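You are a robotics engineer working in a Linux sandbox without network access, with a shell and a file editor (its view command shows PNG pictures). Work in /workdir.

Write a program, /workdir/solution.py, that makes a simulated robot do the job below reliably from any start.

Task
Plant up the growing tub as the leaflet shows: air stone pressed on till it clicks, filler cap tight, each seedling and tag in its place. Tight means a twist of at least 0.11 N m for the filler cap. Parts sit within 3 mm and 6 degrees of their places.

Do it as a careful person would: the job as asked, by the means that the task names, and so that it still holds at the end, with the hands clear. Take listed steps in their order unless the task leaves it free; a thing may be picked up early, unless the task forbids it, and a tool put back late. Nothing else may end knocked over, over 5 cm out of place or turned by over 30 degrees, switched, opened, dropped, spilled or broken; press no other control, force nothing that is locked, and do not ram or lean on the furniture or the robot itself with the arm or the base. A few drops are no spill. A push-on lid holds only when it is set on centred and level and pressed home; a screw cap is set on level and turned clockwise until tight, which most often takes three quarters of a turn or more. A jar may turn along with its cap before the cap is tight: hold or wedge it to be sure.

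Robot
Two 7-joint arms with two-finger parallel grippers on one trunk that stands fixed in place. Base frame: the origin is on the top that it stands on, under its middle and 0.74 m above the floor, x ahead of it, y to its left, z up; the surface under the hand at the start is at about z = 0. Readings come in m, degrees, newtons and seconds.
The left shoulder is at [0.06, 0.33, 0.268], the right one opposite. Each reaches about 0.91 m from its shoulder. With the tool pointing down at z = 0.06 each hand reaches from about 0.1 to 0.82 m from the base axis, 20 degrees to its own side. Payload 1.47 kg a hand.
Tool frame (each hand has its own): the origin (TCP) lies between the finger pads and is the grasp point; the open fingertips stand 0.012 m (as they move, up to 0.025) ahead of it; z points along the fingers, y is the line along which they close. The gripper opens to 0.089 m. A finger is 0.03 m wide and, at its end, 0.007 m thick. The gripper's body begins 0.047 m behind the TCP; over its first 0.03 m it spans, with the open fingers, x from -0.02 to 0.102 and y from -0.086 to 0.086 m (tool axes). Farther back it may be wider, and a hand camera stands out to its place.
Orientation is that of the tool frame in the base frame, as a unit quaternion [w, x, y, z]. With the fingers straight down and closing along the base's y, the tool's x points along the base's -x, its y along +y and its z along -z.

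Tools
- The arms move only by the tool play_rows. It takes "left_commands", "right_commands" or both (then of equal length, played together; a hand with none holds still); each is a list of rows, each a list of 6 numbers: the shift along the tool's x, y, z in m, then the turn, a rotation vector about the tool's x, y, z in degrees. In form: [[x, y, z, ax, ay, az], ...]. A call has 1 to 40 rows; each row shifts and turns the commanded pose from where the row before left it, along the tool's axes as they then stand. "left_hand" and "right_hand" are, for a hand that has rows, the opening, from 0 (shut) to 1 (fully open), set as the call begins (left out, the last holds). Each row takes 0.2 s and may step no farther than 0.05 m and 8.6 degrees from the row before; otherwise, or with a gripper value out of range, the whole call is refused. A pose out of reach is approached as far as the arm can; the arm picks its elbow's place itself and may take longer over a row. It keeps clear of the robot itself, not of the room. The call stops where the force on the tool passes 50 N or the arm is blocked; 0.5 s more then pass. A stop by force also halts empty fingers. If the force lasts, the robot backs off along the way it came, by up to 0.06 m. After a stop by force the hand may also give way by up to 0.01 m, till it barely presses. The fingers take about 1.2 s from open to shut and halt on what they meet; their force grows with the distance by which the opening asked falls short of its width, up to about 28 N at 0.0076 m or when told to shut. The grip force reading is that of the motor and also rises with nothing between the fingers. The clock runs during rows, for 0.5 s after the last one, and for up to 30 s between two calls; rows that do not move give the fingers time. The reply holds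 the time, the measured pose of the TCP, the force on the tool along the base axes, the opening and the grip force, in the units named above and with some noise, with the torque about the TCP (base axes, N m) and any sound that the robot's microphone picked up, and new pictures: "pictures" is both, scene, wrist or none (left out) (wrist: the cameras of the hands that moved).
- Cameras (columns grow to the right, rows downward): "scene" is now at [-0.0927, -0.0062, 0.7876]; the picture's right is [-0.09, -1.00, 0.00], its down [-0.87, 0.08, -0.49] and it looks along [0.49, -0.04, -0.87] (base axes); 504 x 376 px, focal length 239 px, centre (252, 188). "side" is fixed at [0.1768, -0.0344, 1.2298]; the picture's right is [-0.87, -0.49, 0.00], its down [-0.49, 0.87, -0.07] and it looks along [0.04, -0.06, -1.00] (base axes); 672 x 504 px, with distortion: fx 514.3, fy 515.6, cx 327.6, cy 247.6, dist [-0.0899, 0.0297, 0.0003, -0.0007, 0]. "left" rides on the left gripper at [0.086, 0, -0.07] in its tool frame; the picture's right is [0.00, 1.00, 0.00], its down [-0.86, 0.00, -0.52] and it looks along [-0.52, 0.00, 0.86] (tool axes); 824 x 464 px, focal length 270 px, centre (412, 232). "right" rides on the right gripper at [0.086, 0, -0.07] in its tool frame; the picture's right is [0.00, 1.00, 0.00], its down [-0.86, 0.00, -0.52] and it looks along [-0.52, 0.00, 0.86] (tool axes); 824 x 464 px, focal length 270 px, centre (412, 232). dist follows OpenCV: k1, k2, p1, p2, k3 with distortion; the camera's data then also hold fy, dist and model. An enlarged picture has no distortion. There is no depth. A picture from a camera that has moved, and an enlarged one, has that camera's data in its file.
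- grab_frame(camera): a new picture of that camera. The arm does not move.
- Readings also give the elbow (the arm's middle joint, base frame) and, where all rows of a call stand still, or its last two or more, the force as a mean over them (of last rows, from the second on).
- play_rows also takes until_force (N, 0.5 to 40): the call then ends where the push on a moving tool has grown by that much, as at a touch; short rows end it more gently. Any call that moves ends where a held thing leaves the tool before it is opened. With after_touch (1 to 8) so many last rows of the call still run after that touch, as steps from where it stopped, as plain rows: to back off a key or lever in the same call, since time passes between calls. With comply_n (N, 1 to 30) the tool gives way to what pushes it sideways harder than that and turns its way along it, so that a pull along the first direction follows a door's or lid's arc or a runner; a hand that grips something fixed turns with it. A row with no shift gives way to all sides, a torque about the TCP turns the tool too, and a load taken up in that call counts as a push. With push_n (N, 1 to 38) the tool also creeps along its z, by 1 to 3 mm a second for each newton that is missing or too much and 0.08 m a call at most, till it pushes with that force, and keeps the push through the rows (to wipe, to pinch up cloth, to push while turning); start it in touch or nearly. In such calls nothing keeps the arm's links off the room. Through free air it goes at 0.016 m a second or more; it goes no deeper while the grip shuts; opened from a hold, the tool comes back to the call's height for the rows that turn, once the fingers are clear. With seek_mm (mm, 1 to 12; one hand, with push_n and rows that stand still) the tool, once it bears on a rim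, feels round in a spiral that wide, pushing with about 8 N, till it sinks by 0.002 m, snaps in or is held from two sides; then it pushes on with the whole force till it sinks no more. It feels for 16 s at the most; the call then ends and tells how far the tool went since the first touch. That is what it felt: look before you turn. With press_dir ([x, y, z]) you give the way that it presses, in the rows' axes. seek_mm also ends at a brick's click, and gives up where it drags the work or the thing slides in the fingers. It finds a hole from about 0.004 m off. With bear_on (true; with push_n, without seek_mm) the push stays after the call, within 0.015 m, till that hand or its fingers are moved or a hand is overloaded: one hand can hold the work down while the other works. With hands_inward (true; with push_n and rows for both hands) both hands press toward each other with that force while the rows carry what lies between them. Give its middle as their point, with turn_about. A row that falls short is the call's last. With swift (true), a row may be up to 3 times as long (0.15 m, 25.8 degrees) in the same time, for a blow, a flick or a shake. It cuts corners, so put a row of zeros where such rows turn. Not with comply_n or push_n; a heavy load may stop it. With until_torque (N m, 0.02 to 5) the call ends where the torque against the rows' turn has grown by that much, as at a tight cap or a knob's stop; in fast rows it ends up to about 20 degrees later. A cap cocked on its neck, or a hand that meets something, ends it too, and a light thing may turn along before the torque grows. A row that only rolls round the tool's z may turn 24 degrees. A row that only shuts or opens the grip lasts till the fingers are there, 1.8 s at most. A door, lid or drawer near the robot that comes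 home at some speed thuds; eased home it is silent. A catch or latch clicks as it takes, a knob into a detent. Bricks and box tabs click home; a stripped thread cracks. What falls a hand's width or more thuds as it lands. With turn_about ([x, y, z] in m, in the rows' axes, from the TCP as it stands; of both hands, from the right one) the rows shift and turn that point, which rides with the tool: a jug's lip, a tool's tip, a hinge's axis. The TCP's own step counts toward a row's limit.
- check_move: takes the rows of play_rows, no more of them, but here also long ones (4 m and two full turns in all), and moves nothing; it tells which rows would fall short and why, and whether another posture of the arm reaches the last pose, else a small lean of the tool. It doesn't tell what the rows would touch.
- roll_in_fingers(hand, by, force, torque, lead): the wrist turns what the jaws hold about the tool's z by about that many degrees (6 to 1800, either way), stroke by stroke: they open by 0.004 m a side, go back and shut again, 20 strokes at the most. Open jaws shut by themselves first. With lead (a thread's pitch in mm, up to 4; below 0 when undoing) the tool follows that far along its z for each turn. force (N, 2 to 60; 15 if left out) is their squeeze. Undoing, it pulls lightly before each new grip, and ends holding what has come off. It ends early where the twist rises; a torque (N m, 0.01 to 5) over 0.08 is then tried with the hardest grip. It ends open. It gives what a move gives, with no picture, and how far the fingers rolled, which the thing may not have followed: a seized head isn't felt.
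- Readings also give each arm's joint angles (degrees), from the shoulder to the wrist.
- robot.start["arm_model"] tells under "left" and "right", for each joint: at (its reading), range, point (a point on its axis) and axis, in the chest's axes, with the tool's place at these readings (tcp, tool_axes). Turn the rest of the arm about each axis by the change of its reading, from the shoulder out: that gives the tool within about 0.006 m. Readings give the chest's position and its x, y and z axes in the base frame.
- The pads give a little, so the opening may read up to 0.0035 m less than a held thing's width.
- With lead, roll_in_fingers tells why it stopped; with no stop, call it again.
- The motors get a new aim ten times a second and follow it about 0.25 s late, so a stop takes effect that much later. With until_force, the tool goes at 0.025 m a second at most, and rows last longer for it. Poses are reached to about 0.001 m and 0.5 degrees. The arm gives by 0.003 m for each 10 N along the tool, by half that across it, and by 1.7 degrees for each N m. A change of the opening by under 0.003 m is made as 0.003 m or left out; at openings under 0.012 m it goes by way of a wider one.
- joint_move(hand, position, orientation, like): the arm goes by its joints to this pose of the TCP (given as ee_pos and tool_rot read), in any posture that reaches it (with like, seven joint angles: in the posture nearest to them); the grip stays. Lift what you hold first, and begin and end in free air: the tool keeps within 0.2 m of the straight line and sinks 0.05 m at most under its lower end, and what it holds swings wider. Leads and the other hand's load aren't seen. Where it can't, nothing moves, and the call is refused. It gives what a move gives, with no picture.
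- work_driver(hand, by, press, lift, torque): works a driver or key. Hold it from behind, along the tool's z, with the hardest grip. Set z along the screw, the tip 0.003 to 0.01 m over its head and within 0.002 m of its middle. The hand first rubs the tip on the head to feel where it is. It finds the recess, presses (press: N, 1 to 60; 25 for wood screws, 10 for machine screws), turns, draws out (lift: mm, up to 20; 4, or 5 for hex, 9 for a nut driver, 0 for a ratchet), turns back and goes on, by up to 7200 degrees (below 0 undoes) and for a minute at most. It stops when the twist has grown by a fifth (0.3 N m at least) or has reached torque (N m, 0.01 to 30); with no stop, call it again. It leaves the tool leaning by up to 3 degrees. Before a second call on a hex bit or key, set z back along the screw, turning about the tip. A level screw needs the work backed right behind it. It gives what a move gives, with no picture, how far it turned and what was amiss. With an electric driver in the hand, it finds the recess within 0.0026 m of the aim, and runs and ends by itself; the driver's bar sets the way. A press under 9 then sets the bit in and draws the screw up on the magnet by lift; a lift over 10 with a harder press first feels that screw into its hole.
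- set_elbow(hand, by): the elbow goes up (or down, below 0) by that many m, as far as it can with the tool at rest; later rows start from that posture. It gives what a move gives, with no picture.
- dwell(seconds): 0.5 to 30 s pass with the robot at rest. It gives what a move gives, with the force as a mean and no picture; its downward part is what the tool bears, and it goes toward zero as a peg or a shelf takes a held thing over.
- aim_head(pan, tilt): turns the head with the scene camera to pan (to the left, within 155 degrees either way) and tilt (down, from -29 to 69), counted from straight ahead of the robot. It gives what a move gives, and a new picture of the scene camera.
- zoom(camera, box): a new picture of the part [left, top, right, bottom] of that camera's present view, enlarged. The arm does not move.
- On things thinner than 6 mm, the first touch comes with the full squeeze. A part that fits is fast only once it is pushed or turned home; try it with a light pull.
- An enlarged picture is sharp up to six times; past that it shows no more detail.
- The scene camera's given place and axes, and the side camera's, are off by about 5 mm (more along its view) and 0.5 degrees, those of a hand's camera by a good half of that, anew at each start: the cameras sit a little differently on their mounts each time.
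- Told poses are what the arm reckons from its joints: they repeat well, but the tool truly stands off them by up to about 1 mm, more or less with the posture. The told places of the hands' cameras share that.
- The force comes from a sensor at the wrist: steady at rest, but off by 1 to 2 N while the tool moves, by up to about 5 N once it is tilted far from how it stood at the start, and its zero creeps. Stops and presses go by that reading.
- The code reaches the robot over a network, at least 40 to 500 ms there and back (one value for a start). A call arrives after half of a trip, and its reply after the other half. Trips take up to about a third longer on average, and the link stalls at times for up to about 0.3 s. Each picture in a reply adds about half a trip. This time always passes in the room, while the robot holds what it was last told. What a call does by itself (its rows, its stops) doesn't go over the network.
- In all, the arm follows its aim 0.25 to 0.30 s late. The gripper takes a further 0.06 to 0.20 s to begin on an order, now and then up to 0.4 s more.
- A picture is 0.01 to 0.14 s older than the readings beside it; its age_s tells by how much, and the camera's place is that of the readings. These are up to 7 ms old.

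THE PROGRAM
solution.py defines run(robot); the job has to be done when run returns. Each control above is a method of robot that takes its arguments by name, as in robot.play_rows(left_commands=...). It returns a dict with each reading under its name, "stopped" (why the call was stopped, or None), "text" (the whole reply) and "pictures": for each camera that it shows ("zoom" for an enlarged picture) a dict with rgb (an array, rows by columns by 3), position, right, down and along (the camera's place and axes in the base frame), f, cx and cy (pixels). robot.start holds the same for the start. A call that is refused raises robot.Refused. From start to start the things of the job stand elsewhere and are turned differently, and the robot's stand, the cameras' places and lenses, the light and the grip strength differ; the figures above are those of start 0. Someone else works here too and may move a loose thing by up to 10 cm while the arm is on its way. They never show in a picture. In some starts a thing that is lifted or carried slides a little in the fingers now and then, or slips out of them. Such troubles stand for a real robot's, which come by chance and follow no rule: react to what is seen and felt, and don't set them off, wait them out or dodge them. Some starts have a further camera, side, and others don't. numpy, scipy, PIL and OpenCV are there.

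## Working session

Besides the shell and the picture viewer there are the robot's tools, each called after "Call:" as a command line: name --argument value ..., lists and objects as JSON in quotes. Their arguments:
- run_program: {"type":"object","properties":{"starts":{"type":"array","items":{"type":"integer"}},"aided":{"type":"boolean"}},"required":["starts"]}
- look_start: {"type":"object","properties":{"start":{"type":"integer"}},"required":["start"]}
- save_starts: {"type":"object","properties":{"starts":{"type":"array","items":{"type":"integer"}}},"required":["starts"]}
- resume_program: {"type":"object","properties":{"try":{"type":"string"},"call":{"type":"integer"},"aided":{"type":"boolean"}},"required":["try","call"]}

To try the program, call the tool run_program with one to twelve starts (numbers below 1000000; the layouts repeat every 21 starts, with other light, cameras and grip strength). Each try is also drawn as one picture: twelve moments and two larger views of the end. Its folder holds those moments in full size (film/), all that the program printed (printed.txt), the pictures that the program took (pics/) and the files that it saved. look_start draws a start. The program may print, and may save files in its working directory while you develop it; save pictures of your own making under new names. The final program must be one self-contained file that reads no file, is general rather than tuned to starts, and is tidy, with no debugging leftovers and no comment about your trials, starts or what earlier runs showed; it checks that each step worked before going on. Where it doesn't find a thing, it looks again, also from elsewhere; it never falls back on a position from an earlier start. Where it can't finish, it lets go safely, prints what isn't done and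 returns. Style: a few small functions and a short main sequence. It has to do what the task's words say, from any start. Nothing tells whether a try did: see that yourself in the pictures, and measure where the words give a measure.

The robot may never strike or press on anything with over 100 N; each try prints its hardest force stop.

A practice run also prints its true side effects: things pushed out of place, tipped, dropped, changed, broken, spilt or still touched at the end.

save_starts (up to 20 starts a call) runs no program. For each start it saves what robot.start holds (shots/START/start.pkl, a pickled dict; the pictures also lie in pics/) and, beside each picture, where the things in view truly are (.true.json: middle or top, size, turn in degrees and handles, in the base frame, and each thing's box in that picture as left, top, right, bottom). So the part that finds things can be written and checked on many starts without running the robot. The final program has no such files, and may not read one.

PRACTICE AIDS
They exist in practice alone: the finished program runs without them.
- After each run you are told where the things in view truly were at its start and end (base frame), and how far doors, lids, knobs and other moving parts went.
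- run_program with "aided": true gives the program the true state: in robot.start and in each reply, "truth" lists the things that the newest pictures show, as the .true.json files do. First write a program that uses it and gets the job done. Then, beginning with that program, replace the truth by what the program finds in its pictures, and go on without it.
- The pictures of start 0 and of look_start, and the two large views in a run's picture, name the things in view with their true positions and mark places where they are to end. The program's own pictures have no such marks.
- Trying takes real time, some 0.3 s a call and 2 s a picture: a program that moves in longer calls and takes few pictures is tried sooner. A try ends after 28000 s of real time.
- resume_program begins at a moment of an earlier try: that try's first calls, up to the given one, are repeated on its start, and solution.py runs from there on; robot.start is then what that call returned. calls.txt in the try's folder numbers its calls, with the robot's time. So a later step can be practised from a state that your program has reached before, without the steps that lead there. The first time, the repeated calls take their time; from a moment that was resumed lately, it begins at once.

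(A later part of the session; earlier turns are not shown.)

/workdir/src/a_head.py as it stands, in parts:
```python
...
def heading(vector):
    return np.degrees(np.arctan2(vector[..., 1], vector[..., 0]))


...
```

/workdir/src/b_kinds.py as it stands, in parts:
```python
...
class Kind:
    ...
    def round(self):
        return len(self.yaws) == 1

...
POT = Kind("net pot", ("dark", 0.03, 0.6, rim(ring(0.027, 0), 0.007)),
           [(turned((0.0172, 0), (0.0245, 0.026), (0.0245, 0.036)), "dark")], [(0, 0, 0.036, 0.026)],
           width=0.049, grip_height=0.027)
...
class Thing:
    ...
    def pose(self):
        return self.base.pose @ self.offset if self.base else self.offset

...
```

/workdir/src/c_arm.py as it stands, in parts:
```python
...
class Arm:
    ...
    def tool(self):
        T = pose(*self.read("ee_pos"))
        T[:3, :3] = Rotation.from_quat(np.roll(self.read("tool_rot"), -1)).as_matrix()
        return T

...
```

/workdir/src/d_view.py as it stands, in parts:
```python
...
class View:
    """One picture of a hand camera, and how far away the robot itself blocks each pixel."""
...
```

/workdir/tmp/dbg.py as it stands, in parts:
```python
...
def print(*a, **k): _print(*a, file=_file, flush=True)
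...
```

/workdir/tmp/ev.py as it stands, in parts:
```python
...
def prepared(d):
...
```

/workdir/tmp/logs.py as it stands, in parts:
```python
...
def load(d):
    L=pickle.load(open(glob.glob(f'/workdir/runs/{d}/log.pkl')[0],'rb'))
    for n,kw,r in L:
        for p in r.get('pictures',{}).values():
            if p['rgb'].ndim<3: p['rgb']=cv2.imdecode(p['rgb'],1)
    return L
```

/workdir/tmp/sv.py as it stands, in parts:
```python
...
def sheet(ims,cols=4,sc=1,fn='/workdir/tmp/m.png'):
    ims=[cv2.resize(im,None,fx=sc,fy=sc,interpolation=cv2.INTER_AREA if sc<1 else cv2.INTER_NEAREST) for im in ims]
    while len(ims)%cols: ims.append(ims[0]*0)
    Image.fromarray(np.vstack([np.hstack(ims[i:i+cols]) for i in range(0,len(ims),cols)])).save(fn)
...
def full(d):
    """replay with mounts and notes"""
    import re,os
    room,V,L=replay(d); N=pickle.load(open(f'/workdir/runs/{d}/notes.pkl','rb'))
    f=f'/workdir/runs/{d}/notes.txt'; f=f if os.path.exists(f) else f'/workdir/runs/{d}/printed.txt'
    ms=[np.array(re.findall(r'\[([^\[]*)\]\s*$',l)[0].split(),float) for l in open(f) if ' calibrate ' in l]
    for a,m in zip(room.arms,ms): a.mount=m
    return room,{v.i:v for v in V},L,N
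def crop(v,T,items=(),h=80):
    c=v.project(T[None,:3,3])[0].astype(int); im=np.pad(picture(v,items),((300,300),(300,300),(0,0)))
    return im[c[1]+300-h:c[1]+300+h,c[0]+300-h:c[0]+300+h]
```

```bash
cd /workdir && cat tmp/dbg.py tmp/sv.py tmp/ev.py tmp/brief.py tmp/slides.py tmp/ed.py; ls runs | tail -20; ls runs/021_start24; df -h /workdir | tail -1
```

```text
# ---- test harness
import pickle, time, traceback, warnings
warnings.simplefilter("ignore"); np.set_printoptions(linewidth=400, suppress=True)
LOG = []; NOTES = []; REC = None
_print = print; _file = open('notes.txt', 'w')
def print(*a, **k): _print(*a, file=_file, flush=True)
TN={'tub':'growing tub','lid':'tub lid','green seedling':'green basil seedling','purple seedling':'purple basil seedling','orange tag':'experiment tag','white tag':'control tag'}
def NOTE(what, *a):
    out = f'[{len(LOG) - 1}] {what}'
    if a and isinstance(a[0], Thing):
        th, T = a[0], a[1]; D = inv(th.pose) @ T; a = a[2:]
        NOTES.append((len(LOG) - 1, what, th.kind.name, th.pose.copy(), T.copy()))
        out += f' {th.kind.name} d={np.round((T - th.pose)[:3, 3] * 1e3, 1)} {heading(D[:3, 0]):.1f}/{tilt(T):.1f}'
        X = [t for t in (REC.truth or []) if t['name'] == TN.get(th.kind.name, th.kind.name)]
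        if X and what != 'short':
            c = (T @ pose(0, 0.008 * (th.kind is TUB), th.kind.height / 2))[:3, 3]
            t = min(X, key=lambda t: norm(c - t['centre'])); e = c - t['centre']
            out += f' ERR={np.round(e * 1e3, 1)} tilt {t["tilt"]}' + ('' if th.kind.round else f' yaw {wrapped(heading(T[:3, 0]) - t["yaw"], 180):.1f}')
    print(out, *[np.round(x, 4 if np.ndim(x) else 2) if not isinstance(x, str) else x for x in a], flush=True)
class Rec:
    def __init__(s, robot):
        s.seen = {}; s.r = robot; s.start = robot.start; s.Refused = robot.Refused
        LOG.append(('start', {}, robot.start)); s.truth = robot.start.get('truth')
    def __getattr__(s, name):
        def f(**kw):
            try: r = getattr(s.r, name)(**kw)
            except s.r.Refused as e:
                print('   REFUSED', name, e, kw.get('like')); raise
            q = dict(r)
            q['pictures'] = {k: dict(p, rgb=cv2.imencode('.jpg', p['rgb'], [1, 95, cv2.IMWRITE_JPEG_SAMPLING_FACTOR, cv2.IMWRITE_JPEG_SAMPLING_FACTOR_444])[1]) for k, p in r.get('pictures', {}).items()}
            LOG.append((name, kw, q)); s.truth = r.get('truth') or s.truth; s.seen.update({(t['name'], round(t['centre'][0], 2), round(t['centre'][1], 2)): t for t in r.get('truth', [])})
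            extra = [l[:150] for l in r.get('text', '').split('\n') if 'heard' in l or 'reach' in l or 'left the' in l]
            if r.get('stopped') or extra: print('     [%d] t=%s' % (len(LOG) - 1, r.get('t')), name, str(r.get('stopped')).split(': ', 1)[-1][:45], [e for e in extra if e[:7] != 'stopped'])
            return r
        return f
_run = run
def run(robot):
    global REC
    REC = Rec(robot); t0 = time.time()
    try: _run(REC)
    except Exception: print(traceback.format_exc())
    finally:
        pickle.dump(LOG, open('log.pkl', 'wb')); pickle.dump(NOTES, open('notes.pkl', 'wb'))
        _print('calls', len(LOG), 't', LOG[-1][2].get('t'), 'real', round(time.time() - t0))
import sys,types,glob,warnings,time; sys.path.insert(0,'/workdir/tmp')
from logs import *; from truths import truth; from PIL import Image
warnings.simplefilter('ignore')
for f in sorted(glob.glob('/workdir/src/*.py')): exec(compile(open(f).read(),f,'exec'))
def replay(d,upto=None):
    """room and all views of a run"""
    L=load(d); st=L[0][2]; room=Room(types.SimpleNamespace(start=st)); rd=room.arms[0].readings; V=[]
    for i,(n,kw,r) in enumerate(L[:upto]):
        rd.update(r)
        for a in room.arms:
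            if a.side in r.get('pictures',{}): V.append(room.view(a,r['pictures'][a.side])); V[-1].i=i; V[-1].truth=r.get('truth',[]); V[-1].gap=a.read('finger_gap')
    return room,V,L
def survey(s):
    room,V,L=replay(sorted(glob.glob(f'/workdir/runs/01[12]_start{s}'))[-1].split('/')[-1])
    for a in room.arms:
        c=np.concatenate([v.colours(grid((.25,a.foot[1,3]*.3),.2,.33,0,.01)).reshape(-1,3) for v in V if v.arm is a]); a.grey=np.nanmedian(c,0)
    tr={}
    for n,kw,r in L:
        for t in r.get('truth',[]): tr[(t['name'],tuple(np.round(t['centre'],2)))]=t
    return room,V,list(tr.values())
END=[-.55,-.85,-.55,-.85,-.45,-.65,-.45,-.85,-.65,-.75,-.55,-.85,-.85,-.55,-.75,-.55,-.55,-.45,-.45,-.85,-.45]
NAMES={'tub':'growing tub','lid':'tub lid','green seedling':'green basil seedling','purple seedling':'purple basil seedling','orange tag':'experiment tag','white tag':'control tag'}
def picture(v,items=(),dim=True):
    im=(np.exp(v.layers[...,:3])-8).clip(0,255).astype(np.uint8)
    if dim: im[v.layers[...,3]<9]=im[v.layers[...,3]<9]*.75+20
    im=np.ascontiguousarray(im)
    for outl,T in items:
        for body,name in outl:
            P,_=silhouette(moved(T,body),v.camera()[:3,3],90); uv=v.project(P)
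            for q in uv[np.abs(uv).max(1)<3000]: cv2.rectangle(im,(int(round(q[0])),int(round(q[1]))),(int(round(q[0])),int(round(q[1]))),(0,255,0),-1)
    return im
def sheet(ims,cols=4,sc=1,fn='/workdir/tmp/m.png'):
    ims=[cv2.resize(im,None,fx=sc,fy=sc,interpolation=cv2.INTER_AREA if sc<1 else cv2.INTER_NEAREST) for im in ims]
    while len(ims)%cols: ims.append(ims[0]*0)
    Image.fromarray(np.vstack([np.hstack(ims[i:i+cols]) for i in range(0,len(ims),cols)])).save(fn)
K={k.name:k for k in (TUB,LID,LEAFLET,HOLDER,CAP,STONE,GREEN,PURPLE,POT,ORANGE,WHITE)}
def NOTE(*a): pass
def full(d):
    """replay with mounts and notes"""
    import re,os
    room,V,L=replay(d); N=pickle.load(open(f'/workdir/runs/{d}/notes.pkl','rb'))
    f=f'/workdir/runs/{d}/notes.txt'; f=f if os.path.exists(f) else f'/workdir/runs/{d}/printed.txt'
    ms=[np.array(re.findall(r'\[([^\[]*)\]\s*$',l)[0].split(),float) for l in open(f) if ' calibrate ' in l]
    for a,m in zip(room.arms,ms): a.mount=m
    return room,{v.i:v for v in V},L,N
def crop(v,T,items=(),h=80):
    c=v.project(T[None,:3,3])[0].astype(int); im=np.pad(picture(v,items),((300,300),(300,300),(0,0)))
    return im[c[1]+300-h:c[1]+300+h,c[0]+300-h:c[0]+300+h]
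from sv import *
import collections
np.set_printoptions(precision=1,suppress=True,linewidth=160)
TN=dict(NAMES)
def err(kind,T,tr):
    X=[t for t in tr if t['name']==TN.get(kind.name,kind.name)]
    if not X: return None
    c=(T@pose(0,.008*(kind is TUB),kind.height/2))[:3,3]; t=min(X,key=lambda t:norm(c-t['centre']))
    return np.r_[(c-t['centre'])*1e3,0 if kind.round else wrapped(heading(T[:3,0])-t['yaw'],180)],t
def prepared(d):
    room,V,L,N=full(d)
    for a in room.arms:
        own=[v for v in V.values() if v.arm is a][1:6]; a.grey=np.nanmedian([v.colours(grid((.25,.3*a.foot[1,3]),.2,.33,0,.01)) for v in own],axis=(0,1,2))
    lo=0
    cal=[n for n in N if n[1]=='calibrate']; first=cal[0][0]-24
    for a,(i,w,n,P,T) in zip(room.arms,cal):
        vs=[v for j,v in V.items() if 0<j<=i and v.arm is a]; old=a.mount.copy(); a.mount=np.zeros(6)
        T,sh=fit(vs,K[n].outlines,T,level_spread(K[n]),.01,a); a.old=old
    return room,V,L,N
if __name__=='__main__':
  R=collections.defaultdict(list)
  for s in (2,4,6,11,13):
    room,V,L,N=prepared(f'018_start{s}')
    print(s,[(a.old*[1e3,1e3,1e3,1,1,1],a.mount*[1e3,1e3,1e3,1,1,1]) for a in room.arms])
    npots=0
    for i,w,n,P,T in N:
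        if i not in V or w=='short' or i>690 or 'holder' in n: continue
        k=K[n]; v=V[i]; outl=k.outlines; vs=[v]
        if i-3 in V and any(j==i-3 and m==n and x==w for j,x,m,_,_ in N) and w=='locate': vs=[V[i-3],v]
        if k is LID and s==6 and i>340: outl=outl[:1]+outl[5:]
        if k is TUB and any(t['name']=='air stone' and .03<t['centre'][2]<.036 for t in v.truth): outl=[outl[0],(moved(pose(z=.018),STONE.outlines[0][0]),None)]
        if w=='in hand':
            g=inv(P)@v.tool; T2,sh=fit([v],[(moved(inv(g),b),None) for b,nm in outl],v.tool,[.002,.001,.002,1*(k is LID),1,0],.005); T2=T2@inv(g)
        else: T2,sh=fit(vs,outl,P,level_spread(k),.01)
        e=err(k,T2,v.truth); e0=err(k,T,v.truth)
        if e and norm(e[0][:2])<30:
            Rz=v.tool[:3,:3]*[1,1,1]; a=np.radians(heading(v.tool[:3,0])); M=np.array([[np.cos(a),np.sin(a),0,0],[-np.sin(a),np.cos(a),0,0],[0,0,1,0],[0,0,0,1]])
            R[w,n,len(vs),round(v.tool[2,3],2)==.25].append(np.r_[M@e0[0],M@e[0],sh*10])
  for k in sorted(R): A=np.array(R[k]); print(k,len(A),'old',A[:,:4].mean(0),A[:,:4].std(0),'new',A[:,4:8].mean(0),A[:,4:8].std(0),'max',np.abs(A[:,4:8]).max(0),'share',A[:,8].min().round(1))
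import sys,glob,re
for d in sorted(glob.glob('/workdir/runs/'+sys.argv[1]+'*')):
    print('==',d.split('/')[-1]); last=''; prev=''; seen=set()
    for l in open(d+'/notes.txt'):
        l=l.rstrip()
        if 'CARRY' in l: last=l; continue
        if 'locate' in l or 'in hand' in l or ' short ' in l or 'calibrate' in l or ' check ' in l: prev=l; continue
        if re.search('changed by as much|heard: snap|tube tub|it sank and bears|rose to the torque|^  File|^    [~a-z^]|^Traceback|^$|During',l) and 'thud' not in l and 'left the' not in l: continue
        if 'rolled' in l and float(l.split()[-1])<130.5 and float(l.split()[-2])>550: continue
        if 'TILTED' in l:
            l=re.sub("'size.*'yaw'",'yaw',l)[11:].replace("'",'')
            if l in seen: continue
            seen.add(l)
        if last: print('  ',last); last=''
        if ('SETBACK' in l or 'deliver' in l) and prev: print('     ',prev[:130]); prev=''
        print('     ',l.strip()[:150])
import sys,glob,pickle,numpy as np
from scipy.spatial.transform import Rotation
np.set_printoptions(precision=1,suppress=True,linewidth=160)
def tool(r,s):
    T=np.eye(4); T[:3,3]=r[s+'_ee_pos']; T[:3,:3]=Rotation.from_quat(np.roll(r[s+'_tool_rot'],-1)).as_matrix(); return T
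for d in sorted(glob.glob('/workdir/runs/'+sys.argv[1]+'*')):
    L=pickle.load(open(d+'/log.pkl','rb')); held=None; n=0; out=[]
    for i,(name,kw,r) in enumerate(L):
        if 'left_ee_pos' not in r: continue
        for s in ('left','right'):
            if kw.get(s+'_hand')==0:
                T=tool(r,s); t=min(r['truth'],key=lambda t:np.linalg.norm(t['centre']-T[:3,3])); held=(s,t['name'],np.linalg.solve(T,np.r_[t['centre'],1])[:3],t['tilt'],r['t']); n+=1; last=held[2]; lt=t['tilt']
            elif held and held[0]==s and (kw.get(s+'_hand') or name=='roll_in_fingers'): held=None
        if held:
            T=tool(r,held[0]); X=[t for t in r['truth'] if t['name']==held[1]]
            if not X: continue
            t=min(X,key=lambda t:np.linalg.norm(t['centre']-T[:3,3])); p=np.linalg.solve(T,np.r_[t['centre'],1])[:3]
            if np.linalg.norm(p-last)>.0022 or abs(t['tilt']-lt)>3:
                out.append(f"   carry {n} [{i}] {name} {held[1]} dt={r['t']-held[4]:.1f} z={T[2,3]:.3f} d={(p-last)*1e3} tilt {t['tilt']} {t['centre'] if np.linalg.norm(p)>.08 else ''} {str(r['stopped'])[-60:-40] if r['stopped'] else ''}")
                if np.linalg.norm(p)>.08: held=None
            last=p; lt=t['tilt']
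    print(d.split('/')[-1],n,'carries'); print('\n'.join(out))
def sub(f,a,b):
    f='/workdir/'+f; t=open(f).read(); assert a in t,(f,a); open(f,'w').write(t.replace(a,b))
def cut(f,a,b,new):
    f='/workdir/'+f; t=open(f).read(); i=t.index(a); j=t.index(b,i+1) if b else len(t); open(f,'w').write(t[:i]+new+t[j:])
018_start0
018_start11
018_start13
018_start2
018_start4
018_start6
019_start2
020_start6
021_start21
021_start22
021_start23
021_start24
021_start25
021_start26
021_start27
021_start28
021_start29
021_start30
021_start31
021_start32
calls.txt
film
film.png
log.pkl
notes.pkl
notes.txt
pics
printed.txt
solution.py
/dev/vda        252G  3.7G   78G   5% /
```

```bash
cd /workdir && cat runs/021_start24/notes.txt | cut -c1-220 | head -150
```

```text
[45] calibrate lid d=[0. 0. 0.] -0.0/0.0 ERR=[ 0.3  0.3 -0. ] tilt 0 yaw 0.5 [0.95 1.   0.99 0.98 1.   1.   0.99 1.   1.   0.99 0.99] [ 0.0009 -0.0012 -0.0044 -0.0656 -0.0651  0.0644]
[67] calibrate tub d=[0. 0. 0.] 0.0/0.0 ERR=[ 1.  14.7 -0.5] tilt 0 yaw -0.2 [0.84 0.8  0.87 0.86 0.94 0.87 0.89 0.97 0.96 0.88 0.85] [ 0.0003  0.0006 -0.0023 -0.0419 -0.1122  0.4599]
[67] tube tub d=[0. 0. 0.] 0.0/0.0 ERR=[-0.2 -1.2 -0.5] tilt 0 yaw -0.2 -0.04 0.45
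[67] CARRY air stone left 0.0 14.36
[70] locate air stone d=[2.1 0.8 0. ] 0.0/0.0 ERR=[ 0.1 -0.5  0. ] tilt 0 [0.9592]
[73] locate air stone d=[-0.   0.4  0. ] 0.0/0.0 ERR=[ 0.1 -0.1  0. ] tilt 0 [0.9592 1.    ]
[80] locate tub d=[1.1 1.  0. ] -0.1/0.0 ERR=[ 0.9 -0.2 -0.5] tilt 0 yaw -0.3 [0.8384]
[80] in hand air stone d=[-0.6  1.2 -1. ] -0.0/0.0 ERR=[-0.1  0.9 -0.8] tilt 0 [0.8367]
[83] locate tub d=[0.2 0.1 0. ] 0.0/0.0 ERR=[ 1.  -0.1 -0.5] tilt 0 yaw -0.3 [0.8283 0.8726]
[83] in hand air stone d=[-0.6  0.6 -0.1] 0.0/0.0 ERR=[ 0.6  0.9 -0.1] tilt 0 [0.8367]
     [85] t=180.2 play_rows the force on the tool changed by as much as w []
[85] short air stone d=[-0.3  0.   1.6] -0.4/0.0
     [86] t=183.3 play_rows None ['heard: snap']
[90] locate tub d=[-0.2 -0.5  0. ] -0.0/0.0 ERR=[ 0.9 -0.6 -0.5] tilt 0 yaw -0.3 [0.9245]
[90] check air stone d=[-0.2  0.1  0. ] -0.0/0.0 ERR=[ 0.3 -0.5 -0. ] tilt 0 [0.9184] [ 0.495  0.003 -0.005]
[90] CARRY lid left 0.0 13.97
[92] locate tub d=[-0.4  0.4  0. ] -0.0/0.0 ERR=[ 0.5 -0.2 -0.5] tilt 0 yaw -0.4 [0.9286]
[94] locate lid d=[-0.3  0.3  0. ] -0.1/0.0 ERR=[-0.   0.6 -0. ] tilt 0 yaw 0.4 [1.]
[97] locate lid d=[0.5 0.1 0. ] 0.1/0.0 ERR=[ 0.5  0.7 -0. ] tilt 0 yaw 0.5 [1.     0.9844]
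[104] in hand lid d=[-0.7 -0.4 -4.4] -0.2/0.3 ERR=[ 0.1  0.3 -0.5] tilt 0 yaw 0.5 [0.9445]
[107] in hand lid d=[-0.5 -0.2 -3.1] -0.2/0.2 ERR=[0.2 1.  0.3] tilt 0 yaw -0.1 [0.954]
     [109] t=227.4 play_rows the force on the tool changed by as much as w []
[109] short lid d=[-0.1  0.1  0.3] -0.3/0.2
[110] short lid d=[-4.9  1.8 -3.9] -4.0/0.5
[114] check lid d=[-5.   2.  -0.4] 0.3/0.1 ERR=[ 0.1 -0.2 -0.4] tilt 0 yaw -0.0 [0.9915]
[114] CARRY filler cap right -24.0 10.0
[117] locate filler cap d=[ 2.6 -0.3  0. ] 0.0/0.0 ERR=[ 0.5 -0.6  0. ] tilt 0 [1.]
[120] locate filler cap d=[-0.9 -1.   0. ] 0.0/0.0 ERR=[-0.3 -1.7  0. ] tilt 0 [0.9138 1.    ]
[127] in hand filler cap d=[0.4 0.  0.9] -0.0/0.0 ERR=[ 0.1 -1.8  1.5] tilt 0 [0.9655]
[130] in hand filler cap d=[ 0.8 -0.2  0.9] 0.0/0.3 ERR=[ 0.1 -1.8  1.6] tilt 0 [0.9483]
     [132] t=296.2 play_rows the force on the tool changed by as much as w []
[132] short filler cap d=[0.1 0.1 1.4] -0.1/0.3
[136] check filler cap d=[-0.2  0.8  0. ] 0.0/0.0 ERR=[-0.2 -1.2  0. ] tilt 0 [1.] [0.9913 0.001  0.001 ]
[136] CARRY filler cap left 0.0 13.0
[139] locate filler cap d=[0.2 1.6 0. ] 0.0/0.0 ERR=[ 0.2 -0.4  0. ] tilt 0 [1.]
[142] locate filler cap d=[0.1 0.5 0. ] 0.0/0.0 ERR=[0.3 0.1 0. ] tilt 0 [1. 1.]
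[149] locate lid d=[-4.8  2.   0. ] 0.3/0.0 ERR=[ 0.3 -0.3 -0. ] tilt 0 yaw -0.0 [0.9544]
[149] in hand filler cap d=[-1.   1.  -0.9] 0.0/0.2 ERR=[ 0.9  0.3 -1. ] tilt 0 [0.9655]
[152] locate lid d=[-0.  0.  0.] -0.0/0.0 ERR=[ 0.3 -0.2 -0. ] tilt 0 yaw -0.0 [0.9544 0.8402]
[152] in hand filler cap d=[-0.5  0.6 -0.4] -0.0/0.4 ERR=[ 0.3  0.5 -0.5] tilt 0 [0.9655]
     [154] t=341.9 play_rows the force on the tool changed by as much as w []
[154] short filler cap d=[0.2 0.  5.5] 0.0/0.3
     [155] t=402.9 roll_in_fingers the twist at the wrist rose to the torque ask []
[155] rolled 730.0 128.7
[159] locate lid d=[ 0.2 -0.6  0. ] -0.7/0.0 ERR=[ 0.4  0.1 -0. ] tilt 0 yaw 0.3 [0.9945]
[159] check filler cap d=[ 0.1 -0.1  0. ] 0.0/0.0 ERR=[ 0.5  0.1 -0. ] tilt 0 [1.] [ 0.9994  0.001  -0.001 ]
[159] CARRY net pot right 12.0 10.21
[162] locate net pot d=[ 3.6 -2.1  0. ] 0.0/0.0 ERR=[ 1.1 -3.1  0. ] tilt 0 [0.9487]
[165] locate net pot d=[ 0.5 -0.1  0. ] 0.0/0.0 ERR=[-55.4  46.9   0. ] tilt 0 [0.8846 0.0128]
SETBACK the net pot is not where it was
[188] CARRY net pot right 12.0 10.21
[190] locate net pot d=[ 1.8 -1.5  0. ] 0.0/0.0 ERR=[ 1.3 -2.   0. ] tilt 0 [0.9872]
[193] locate net pot d=[-4.9  2.2  0. ] 0.0/0.0 ERR=[-3.6  0.2  0. ] tilt 0 [0.8205 0.641 ]
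[200] locate lid d=[ 0.3 -0.3  0. ] 0.0/0.0 ERR=[ 0.2 -1.  -0. ] tilt 0 yaw 0.3 [0.8961]
[200] in hand net pot d=[-1.2 -3.6  4.2] -0.0/0.1 ERR=[-0.5 -2.   3.6] tilt 0 [0.859]
[203] locate lid d=[0.1 0.4 0. ] -0.0/0.0 ERR=[ 0.3 -0.6 -0. ] tilt 0 yaw 0.3 [0.8766 0.8884]
[203] in hand net pot d=[-1.1 -3.5  4.3] -0.0/0.1 ERR=[-0.9 -2.5  4.4] tilt 0 [0.8462]
     [205] t=493.5 play_rows the force on the tool changed by as much as w []
[205] short net pot d=[-0.4 -1.2  4.3] 0.1/0.2
[206] short net pot d=[ 1.8 -9.3  3.4] 1.1/0.2
[210] locate lid d=[-0.4 -5.9  0. ] 1.2/0.0 ERR=[-0.1 -1.5 -0. ] tilt 0 yaw 0.5 [0.9978]
[210] check net pot d=[-0.5  0.7  0. ] 0.0/0.0 ERR=[-1.1  1.3 -0. ] tilt 0 [0.8261] [ 1.     0.001 -0.001]
[210] CARRY net pot right 0.0 11.04
[213] locate net pot d=[-1.7 -1.9  0. ] 0.0/0.0 ERR=[-1.2 -3.   0. ] tilt 0 [0.9744]
[216] locate net pot d=[ 0.5 -0.1  0. ] 0.0/0.0 ERR=[-0.7 -3.1  0. ] tilt 0 [0.9744 0.4615]
[223] locate lid d=[-0.2 -0.1  0. ] -0.1/0.0 ERR=[-0.3 -1.6 -0. ] tilt 0 yaw 0.4 [0.9875]
[223] in hand net pot d=[-0.2 -3.5  1.3] 0.0/0.2 ERR=[ 0.5 -1.5  1.4] tilt 0 [0.8462]
[226] locate lid d=[ 0.2 -0.2  0. ] 0.1/0.0 ERR=[-0.1 -1.9 -0. ] tilt 0 yaw 0.5 [0.9874 0.9192]
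[226] in hand net pot d=[-0.3 -4.3 -1.9] 0.0/0.3 ERR=[-0.5 -2.4 -1.6] tilt 1 [0.8205]
     [228] t=557.4 play_rows the force on the tool changed by as much as w []
[228] short net pot d=[ 0.  -0.4 -1.5] 0.0/0.2
[232] locate lid d=[-0.8  0.4  0. ] 0.1/0.0 ERR=[ 0.1 -1.5 -0. ] tilt 0 yaw -0.4 [0.9945]
[232] check net pot d=[-0.5 -2.4  0. ] 0.0/0.0 ERR=[-0.7 -4.  -0. ] tilt 0 [0.7826] [ 1.     0.001 -0.001]
[232] CARRY net pot right 0.0 13.6
[234] locate net pot d=[ 2.1 -2.3  0. ] 0.0/0.0 ERR=[ 1.  -1.9  0. ] tilt 0 [0.8205]
[237] locate net pot d=[-0.4  1.   0. ] 0.0/0.0 ERR=[ 0.5 -0.9  0. ] tilt 0 [0.7051 0.3974]
SETBACK the net pot is not where it was
[260] CARRY net pot right 0.0 13.6
[262] locate net pot d=[ 1.7 -2.1  0. ] 0.0/0.0 ERR=[ 0.9 -1.7  0. ] tilt 0 [0.859]
[265] locate net pot d=[-0.4  0.8  0. ] 0.0/0.0 ERR=[ 0.5 -0.9  0. ] tilt 0 [0.7308 0.4359]
[272] locate lid d=[-0.2  0.1  0. ] -0.0/0.0 ERR=[ 0.1 -0.9 -0. ] tilt 0 yaw -0.4 [0.9026]
[272] in hand net pot d=[-0.8  1.2  2.4] -0.0/0.0 ERR=[-0.6 -0.5  1.6] tilt 0 [0.8974]
[275] locate lid d=[-0.1  0.3  0. ] 0.0/0.0 ERR=[ 0.  -0.6 -0. ] tilt 0 yaw -0.4 [0.9026 0.8205]
[275] in hand net pot d=[-1.   0.9  3. ] -0.0/0.0 ERR=[-0.3 -0.4  2.6] tilt 0 [0.859]
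     [277] t=648.0 play_rows the force on the tool changed by as much as w []
[277] short net pot d=[ 0.6 -0.   2.4] 0.2/0.0
[281] locate lid d=[-0.1 -0.3  0. ] -0.1/0.0 ERR=[-0.1 -0.8 -0. ] tilt 0 yaw -0.5 [0.9813]
[281] check net pot d=[-1.   2.2  0. ] -0.0/0.0 ERR=[-1.8  1.4 -0. ] tilt 0 [0.7536] [1.    0.001 0.001]
[281] CARRY net pot right 0.0 14.03
[283] locate net pot d=[ 0.1 -2.2  0. ] 0.0/0.0 ERR=[-0.2 -3.9  0. ] tilt 0 [0.7949]
[286] locate net pot d=[0.  0.6 0. ] 0.0/0.0 ERR=[-0.2 -3.4  0. ] tilt 0 [0.8077 0.4231]
[294] locate lid d=[-0.1 -0.6  0. ] -0.0/0.0 ERR=[-0.2 -1.5 -0. ] tilt 0 yaw -0.5 [0.9776]
[294] in hand net pot d=[-1.8 -3.8  1.9] 0.0/0.2 ERR=[-0.2 -1.4  2.3] tilt 1 [0.8846]
[297] locate lid d=[ 0.1 -0.1  0. ] 0.0/0.0 ERR=[-0.1 -1.6 -0. ] tilt 0 yaw -0.5 [0.9776 0.8759]
[297] in hand net pot d=[-1.7 -3.   2.6] 0.0/0.3 ERR=[ 0.1 -0.7  2.6] tilt 1 [0.9231]
     [299] t=692.6 play_rows the force on the tool changed by as much as w []
[299] short net pot d=[0.9 0.4 2.9] -0.1/0.3
[300] short net pot d=[-3.4  1.8  2. ] 4.0/0.1
[304] locate lid d=[-4.3  0.1  0. ] -1.1/0.0 ERR=[-0.4 -1.5 -0. ] tilt 0 yaw 0.4 [0.9896]
[304] check net pot d=[-1.8 -1.3  0. ] -0.0/0.0 ERR=[-2.  -4.3 -0. ] tilt 0 [0.7681] [ 1.    -0.001  0.001]
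[304] CARRY purple seedling right 12.0 10.0
[306] locate purple seedling d=[-1.1  0.7  0. ] 0.0/0.0 ERR=[-1.3 -0.8  0. ] tilt 0 [0.8125]
[309] locate purple seedling d=[ 0.6 -0.2  0. ] 0.0/0.0 ERR=[-0.7 -1.   0. ] tilt 0 [0.7812 0.9062]
[316] locate lid d=[0.3 0.2 0. ] -0.1/0.0 ERR=[-0.1 -1.3 -0. ] tilt 0 yaw 0.3 [0.9694]
[316] in hand purple seedling d=[ 0.2 -0.8  2.6] -0.0/0.1 ERR=[ 0.2 -1.5  2.1] tilt 0 [0.8594]
[319] locate lid d=[0.4 0.3 0. ] -0.0/0.0 ERR=[ 0.3 -1.  -0. ] tilt 0 yaw 0.3 [0.9486 0.9701]
[319] in hand purple seedling d=[ 0.3 -0.5  2.5] -0.0/0.3 ERR=[ 0.8 -0.7  2. ] tilt 0 [0.8438]
     [321] t=750.0 play_rows the force on the tool changed by as much as w []
[321] short purple seedling d=[-0.6 -0.   3.8] -0.1/0.2
[325] locate lid d=[ 0.4 -0.3  0. ] 0.0/0.0 ERR=[-0.3 -1.3 -0. ] tilt 0 yaw 0.3 [0.9796]
[325] check purple seedling d=[-1.7  0.3  0. ] -0.0/0.0 ERR=[-0.3 -0.5 -0. ] tilt 0 [0.75] [ 0.9858 -0.005   0.003 ]
[325] CARRY green seedling right 0.0 14.34
[327] locate green seedling d=[0.1 1.5 0. ] 0.0/0.0 ERR=[-0.2 -0.7  0. ] tilt 0 [0.8906]
[330] locate green seedling d=[-0.5  0.4  0. ] 0.0/0.0 ERR=[-0.7 -0.2  0. ] tilt 0 [0.8594 0.7812]
[337] locate lid d=[0.3 0.2 0. ] -0.0/0.0 ERR=[ 0.  -1.1 -0. ] tilt 0 yaw 0.3 [0.7302]
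[337] in hand green seedling d=[-0.9 -1.5  2.7] -0.0/0.1 ERR=[-0.8 -1.8  1.9] tilt 1 [0.9688]
[340] locate lid d=[-0.1 -0.1  0. ] 0.0/0.0 ERR=[-0.1 -1.2 -0. ] tilt 0 yaw 0.3 [0.7329 0.9167]
[340] in hand green seedling d=[-0.8 -0.9  3. ] 0.0/0.3 ERR=[-0.9 -1.7  2.3] tilt 1 [0.9062]
     [342] t=790.9 play_rows the force on the tool changed by as much as w []
[342] short green seedling d=[-0.3 -0.2  4.3] -0.1/0.2
[346] locate lid d=[ 0.4 -0.1  0. ] -0.1/0.0 ERR=[ 0.3 -1.3 -0. ] tilt 0 yaw 0.2 [0.9659]
[346] check green seedling d=[-1.1  0.5  0. ] -0.0/0.0 ERR=[-0.9 -1.4 -0. ] tilt 0 [0.7292] [0.9998 0.001  0.001 ]
[346] CARRY purple seedling right 0.0 13.22
[348] locate purple seedling d=[-0.   0.3  0. ] 0.0/0.0 ERR=[ 0. -1.  0.] tilt 0 [0.875]
[351] locate purple seedling d=[0.  0.8 0. ] 0.0/0.0 ERR=[ 0.  -0.2  0. ] tilt 0 [0.8438 0.8125]
[358] locate lid d=[-0.3  0.7  0. ] 0.1/0.0 ERR=[-0.  -0.6 -0. ] tilt 0 yaw 0.3 [0.872]
[358] in hand purple seedling d=[-0.9 -0.6  3.6] 0.0/0.1 ERR=[-1.6 -1.3  2.5] tilt 0 [0.9531]
[361] locate lid d=[-0.5  0.2  0. ] -0.1/0.0 ERR=[-0.5 -0.4 -0. ] tilt 0 yaw 0.3 [0.8802 0.9625]
[361] in hand purple seedling d=[-1.3 -1.   3.2] 0.0/0.2 ERR=[-1.4 -0.6  2.2] tilt 0 [0.9219]
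     [363] t=830.5 play_rows the force on the tool changed by as much as w []
[363] short purple seedling d=[ 0.3 -0.   4.6] 0.1/0.2
[364] short purple seedling d=[ 1.2 -0.4  4.7] 0.6/0.0
[368] locate lid d=[ 1.2 -0.3  0. ] 0.1/0.0 ERR=[-0.3 -0.7 -0. ] tilt 0 yaw 0.3 [0.7859]
[368] check purple seedling d=[-0.9 -0.1  0. ] -0.0/0.0 ERR=[-0.9 -1.  -0. ] tilt 0 [0.8333] [ 0.9333 -0.003  -0.003 ]
[368] CARRY green seedling right 0.0 14.34
[370] locate green seedling d=[0.8 0.8 0. ] 0.0/0.0 ERR=[-1.  -0.7  0. ] tilt 0 [0.9375]
[373] locate green seedling d=[-0.  1.  0.] 0.0/0.0 ERR=[-1.   0.2  0. ] tilt 0 [0.9062 0.8438]
[380] locate lid d=[ 0.1 -0.6  0. ] -0.0/0.0 ERR=[-0.3 -1.3 -0. ] tilt 0 yaw 0.3 [0.8535]
[380] in hand green seedling d=[-1.1 -0.9  3.5] -0.0/0.3 ERR=[-0.8 -1.6  2.8] tilt 0 [0.9688]
[383] locate lid d=[-0.2  0.   0. ] -0.0/0.0 ERR=[-0.4 -1.2 -0. ] tilt 0 yaw 0.3 [0.8431 0.9789]
[383] in hand green seedling d=[-0.7 -0.7  3.6] 0.0/0.0 ERR=[-1.4 -1.2  2.6] tilt 0 [0.9531]
     [385] t=890.1 play_rows the force on the tool changed by as much as w []
[385] short green seedling d=[0.4 1.2 5.2] 0.5/0.1
[386] short green seedling d=[1.3 0.2 5.3] 0.4/0.5
[390] locate lid d=[-0.3  0.2  0. ] -0.1/0.0 ERR=[-0.7 -1.  -0. ] tilt 0 yaw 0.2 [0.9615]
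[390] check green seedling d=[ 0.3 -1.2  0. ] -0.0/0.0 ERR=[-0.1 -0.9 -0. ] tilt 0 [0.875] [ 0.9999  0.001  -0.001 ]
[390] CARRY orange tag right -12.0 11.37
[392] locate tag holder d=[-0.8  0.9  0. ] -0.0/0.0 [0.9861]
[395] locate tag holder d=[-0.3  0.8  0. ] -0.1/0.0 [0.9863 0.8493]
[402] locate lid d=[0.4 0.3 0. ] 0.0/0.0 ERR=[-0.3 -0.7 -0. ] tilt 0 yaw 0.3 [0.8726]
```

```bash
cd /workdir && cat > tmp/p1.py <<'E'
from ev import *
room,V,L,N=prepared('021_start24')
ims=[]
for i in (162,193,213,216,237,286,200,297):
    v=V[i]; P=[n for n in N if n[0]==i and n[2]=='net pot'][0][4]
    t=min([t for t in v.truth if t['name']=='net pot'],key=lambda t:norm(t['centre']-P[:3,3]-[0,0,.018]))
    T=pose(*(np.array(t['centre'])-[0,0,.018]))
    h=40 if i in(162,213) else 100
    c=crop(v,T@pose(z=.018),[(POT.outlines,T)],h); c=(255*(c/255)**.6).astype(np.uint8)
    ims.append(cv2.resize(c,(400,400),interpolation=cv2.INTER_CUBIC)); print(i,t)
sheet(ims)
E
cd tmp && python3 p1.py
```

```text
162 {'name': 'net pot', 'centre': [0.369, -0.445, 0.018], 'size': [0.052, 0.049, 0.036], 'yaw': 76.0, 'tilt': 0, 'foot_top_z': [0.0, 0.036]}
193 {'name': 'net pot', 'centre': [0.426, -0.495, 0.018], 'size': [0.052, 0.049, 0.036], 'yaw': 78.0, 'tilt': 0, 'foot_top_z': [0.0, 0.036]}
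213 {'name': 'net pot', 'centre': [0.032, -0.566, 0.018], 'size': [0.052, 0.049, 0.036], 'yaw': -82.0, 'tilt': 0, 'foot_top_z': [0.0, 0.036]}
216 {'name': 'net pot', 'centre': [0.032, -0.566, 0.018], 'size': [0.052, 0.049, 0.036], 'yaw': -82.0, 'tilt': 0, 'foot_top_z': [0.0, 0.036]}
237 {'name': 'net pot', 'centre': [0.523, -0.737, 0.018], 'size': [0.052, 0.049, 0.036], 'yaw': 129.0, 'tilt': 0, 'foot_top_z': [0.0, 0.036]}
286 {'name': 'net pot', 'centre': [0.062, -0.779, 0.018], 'size': [0.052, 0.049, 0.036], 'yaw': -116.0, 'tilt': 0, 'foot_top_z': [0.0, 0.036]}
200 {'name': 'net pot', 'centre': [0.238, -0.27, 0.216], 'size': [0.052, 0.049, 0.036], 'yaw': -2.0, 'tilt': 0, 'foot_top_z': [0.197, 0.234]}
297 {'name': 'net pot', 'centre': [0.375, -0.196, 0.121], 'size': [0.052, 0.049, 0.036], 'yaw': 31.0, 'tilt': 1, 'foot_top_z': [0.102, 0.139]}
```

View /workdir/tmp/m.png

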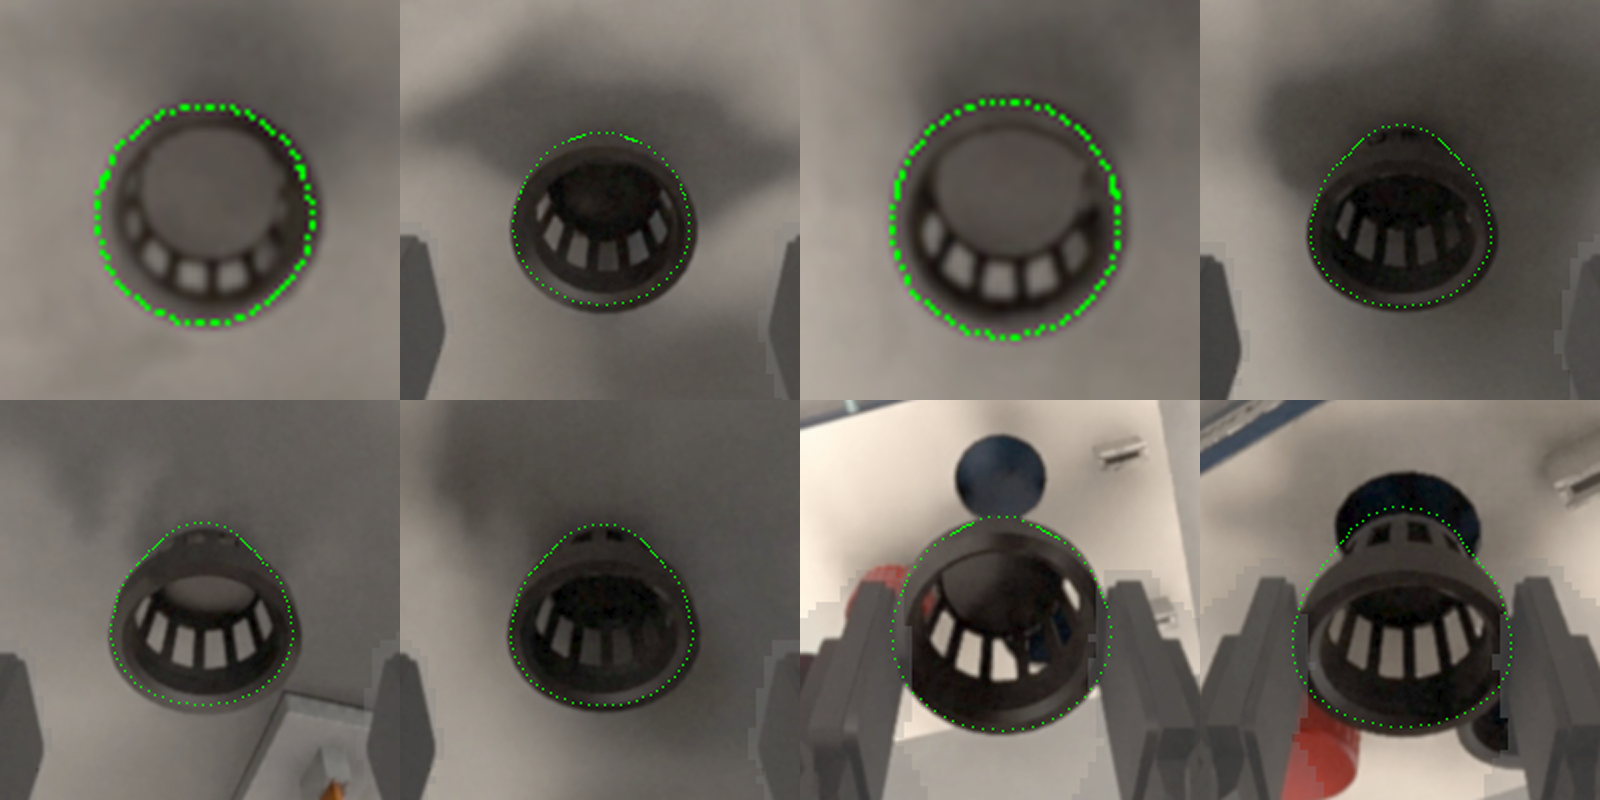

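```bash
cd /workdir && cat > tmp/p2.py <<'E'
from ev import *
import pickle
out=[]
for s in (21,22,23,24,25,26,27,28,30,32):
    room,V,L,N=prepared(f'021_start{s}')
    keep={}
    for i,w,n,P,T in N:
        if i in V and n in('net pot','green seedling','purple seedling','orange tag','white tag','tag holder','lid','tub','air stone','filler cap'):
            v=V[i]; keep[i]=v
    for v in keep.values():
        v.rgb=cv2.imencode('.jpg',(np.exp(v.layers[...,:3])-8).clip(0,255).astype(np.uint8))[1]
    pickle.dump([(a.mount,a.grey) for a in room.arms],open(f'/workdir/runs/021_start{s}/cal.pkl','wb'))
    print(s,flush=True)
E
cat tmp/logs.py; cat > tmp/p3.py <<'E'
from ev import *
ims=[]
for s in (26,27,32):
    room,V,L,N=full(f'021_start{s}')
    I=[n for n in N if n[1]=='in hand' and n[2]=='net pot'][1::2][:4]
    for i,w,n,P,T in I:
        v=V[i]
        t=min([t for t in v.truth if t['name']=='net pot'],key=lambda t:norm(t['centre']-P[:3,3]-[0,0,.018]))
        T=pose(*(np.array(t['centre'])-[0,0,.018]))
        c=crop(v,T@pose(z=.022),[],80); c=(255*(c/255)**.6).astype(np.uint8)
        ims.append(cv2.resize(c,(400,400),interpolation=cv2.INTER_CUBIC)); print(i,t['yaw'],round(heading(v.tool[:3,0])),round(v.gap*1,4))
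sheet(ims)
E
cd tmp && time python3 p3.py
```

```text
import pickle, cv2, numpy as np, glob
def load(d):
    L=pickle.load(open(glob.glob(f'/workdir/runs/{d}/log.pkl')[0],'rb'))
    for n,kw,r in L:
        for p in r.get('pictures',{}).values():
            if p['rgb'].ndim<3: p['rgb']=cv2.imdecode(p['rgb'],1)
    return L
153 80.0 -120 0.0495
162 80.0 -120 0.0495
171 -174.0 -15 0.0495
192 158.0 57 0.0485
193 142.0 -30 0.0488
215 -140.0 29 0.0492
236 74.0 29 0.0492
257 -5.0 30 0.0472
153 -179.0 1 0.0474
174 -1.0 0 0.0477
195 -158.0 31 0.0488
216 93.0 30 0.0492
real	0m10.133s
user	0m8.564s
sys	0m1.795s
```

View /workdir/tmp/m.png

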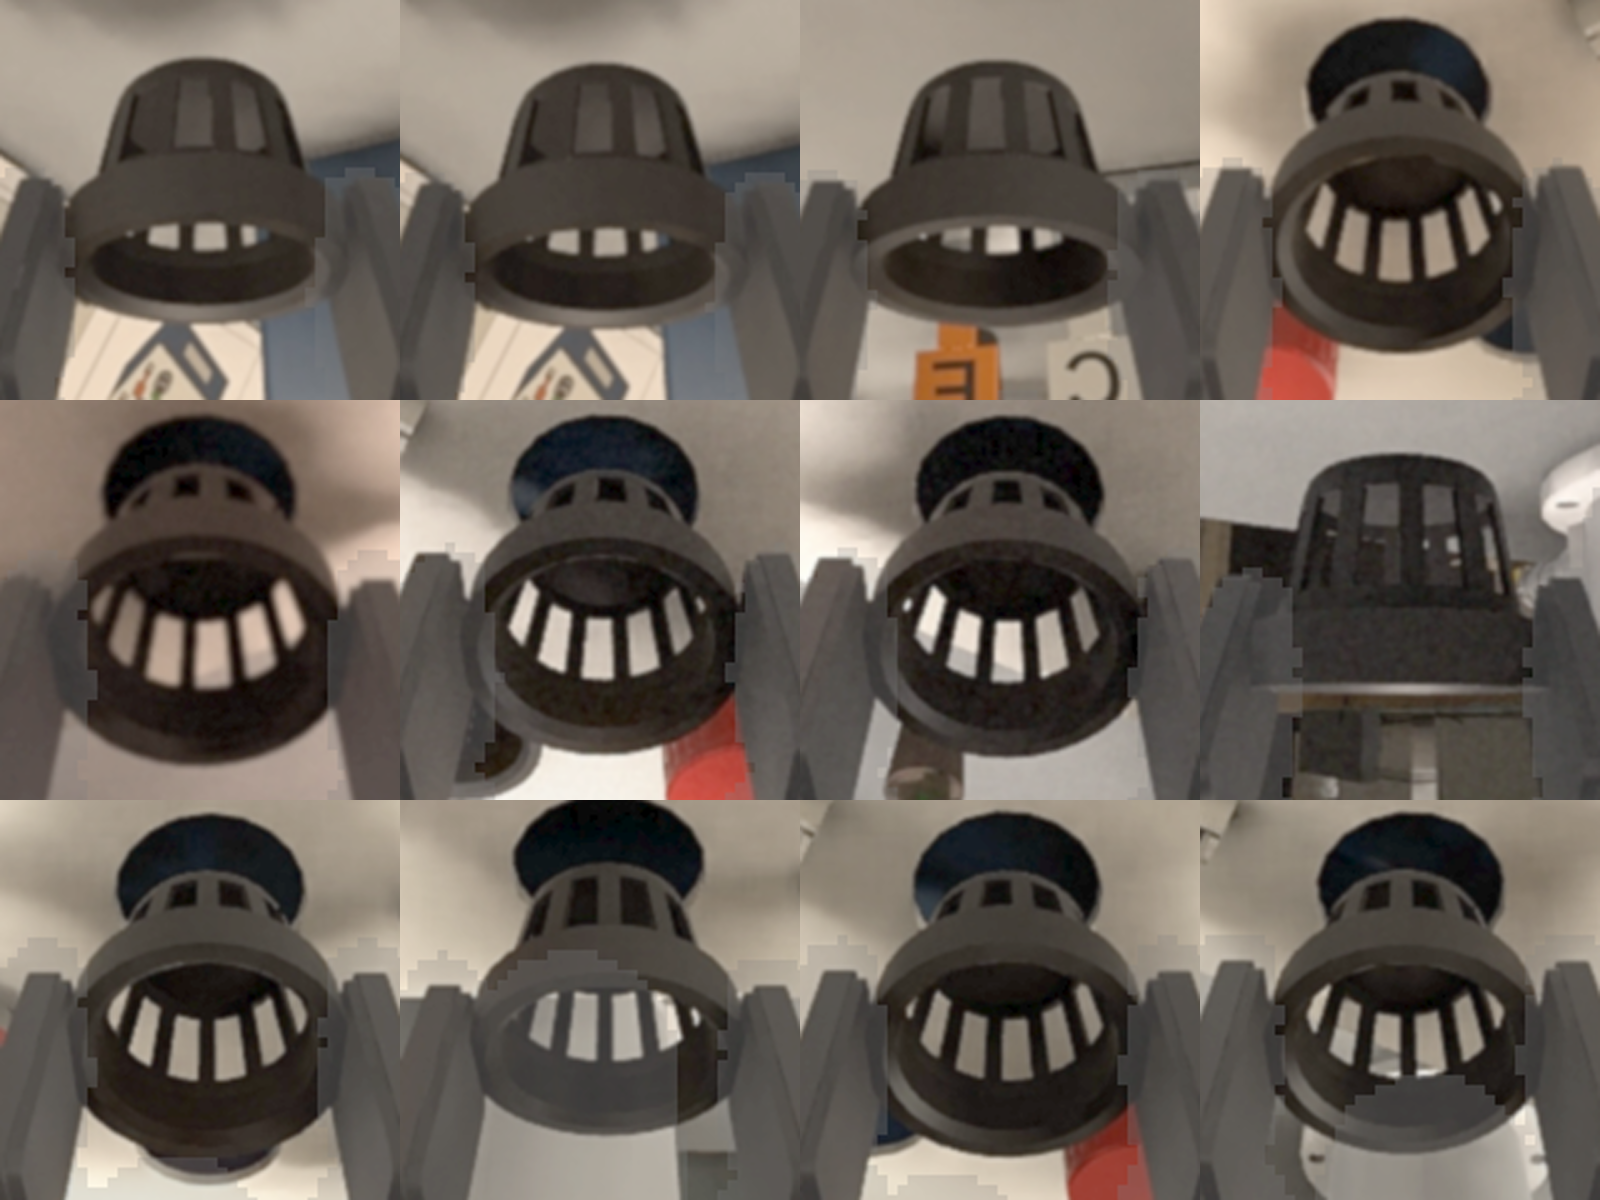

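```bash
cd /workdir && cat > tmp/mk.py <<'E'
# extract measurement cases of a batch into one small pickle
from ev import *
import copy
tag=sys.argv[1]; cases=[]
for d in sorted(glob.glob(f'/workdir/runs/{tag}_*')):
    d=d.split('/')[-1]
    try: room,V,L,N=prepared(d)
    except Exception as e: print(d,e); continue
    views={}
    for j,(i,w,n,P,T) in enumerate(N):
        if i in V and w in('locate','in hand','check'):
            v=V[i]
            if i not in views:
                u=copy.copy(v); u.arm=types.SimpleNamespace(mount=v.arm.mount,grey=v.arm.grey,side=v.arm.side)
                u.jpg=cv2.imencode('.jpg',L[i][2]['pictures'][v.arm.side]['rgb'],[1,97,cv2.IMWRITE_JPEG_SAMPLING_FACTOR,cv2.IMWRITE_JPEG_SAMPLING_FACTOR_444])[1]; u.cover=v.layers[::4,::4,3].astype(np.float16); del u.layers
                views[i]=u.__dict__
            cases.append((d,i,w,n,P,T))
    pickle.dump(views,open(f'/workdir/runs/{d}/views.pkl','wb')); print(d,len(views),flush=True)
pickle.dump(cases,open(f'/workdir/tmp/cases{tag}.pkl','wb'))
E
cat > tmp/cs.py <<'E'
from ev import *
import functools
def cases(tag): return pickle.load(open(f'/workdir/tmp/cases{tag}.pkl','rb'))
@functools.lru_cache(2)
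def _vs(d): return pickle.load(open(f'/workdir/runs/{d}/views.pkl','rb'))
@functools.lru_cache(60)
def getv(d,i):
    v=View.__new__(View); v.__dict__.update(_vs(d)[i])
    rgb=cv2.GaussianBlur(cv2.imdecode(v.jpg,1).astype(np.float32),(0,0),.8)
    v.layers=np.dstack([np.log(rgb+8),cv2.resize(v.cover.astype(np.float32),(824,464),interpolation=cv2.INTER_NEAREST)]).astype(np.float32); return v
def intool(v,e):
    a=np.radians(heading(v.tool[:3,0])); return np.array([[np.cos(a),np.sin(a),0,0],[-np.sin(a),np.cos(a),0,0],[0,0,1,0],[0,0,0,1]])@e
E
cd tmp && time python3 mk.py 021
```

```text
021_start21 92
021_start22 52
021_start23 53
021_start24 85
021_start25 27
021_start26 87
021_start27 98
021_start28 83
021_start29 21
021_start30 41
021_start31 18
021_start32 76
real	0m58.502s
user	1m14.764s
sys	0m3.754s
```

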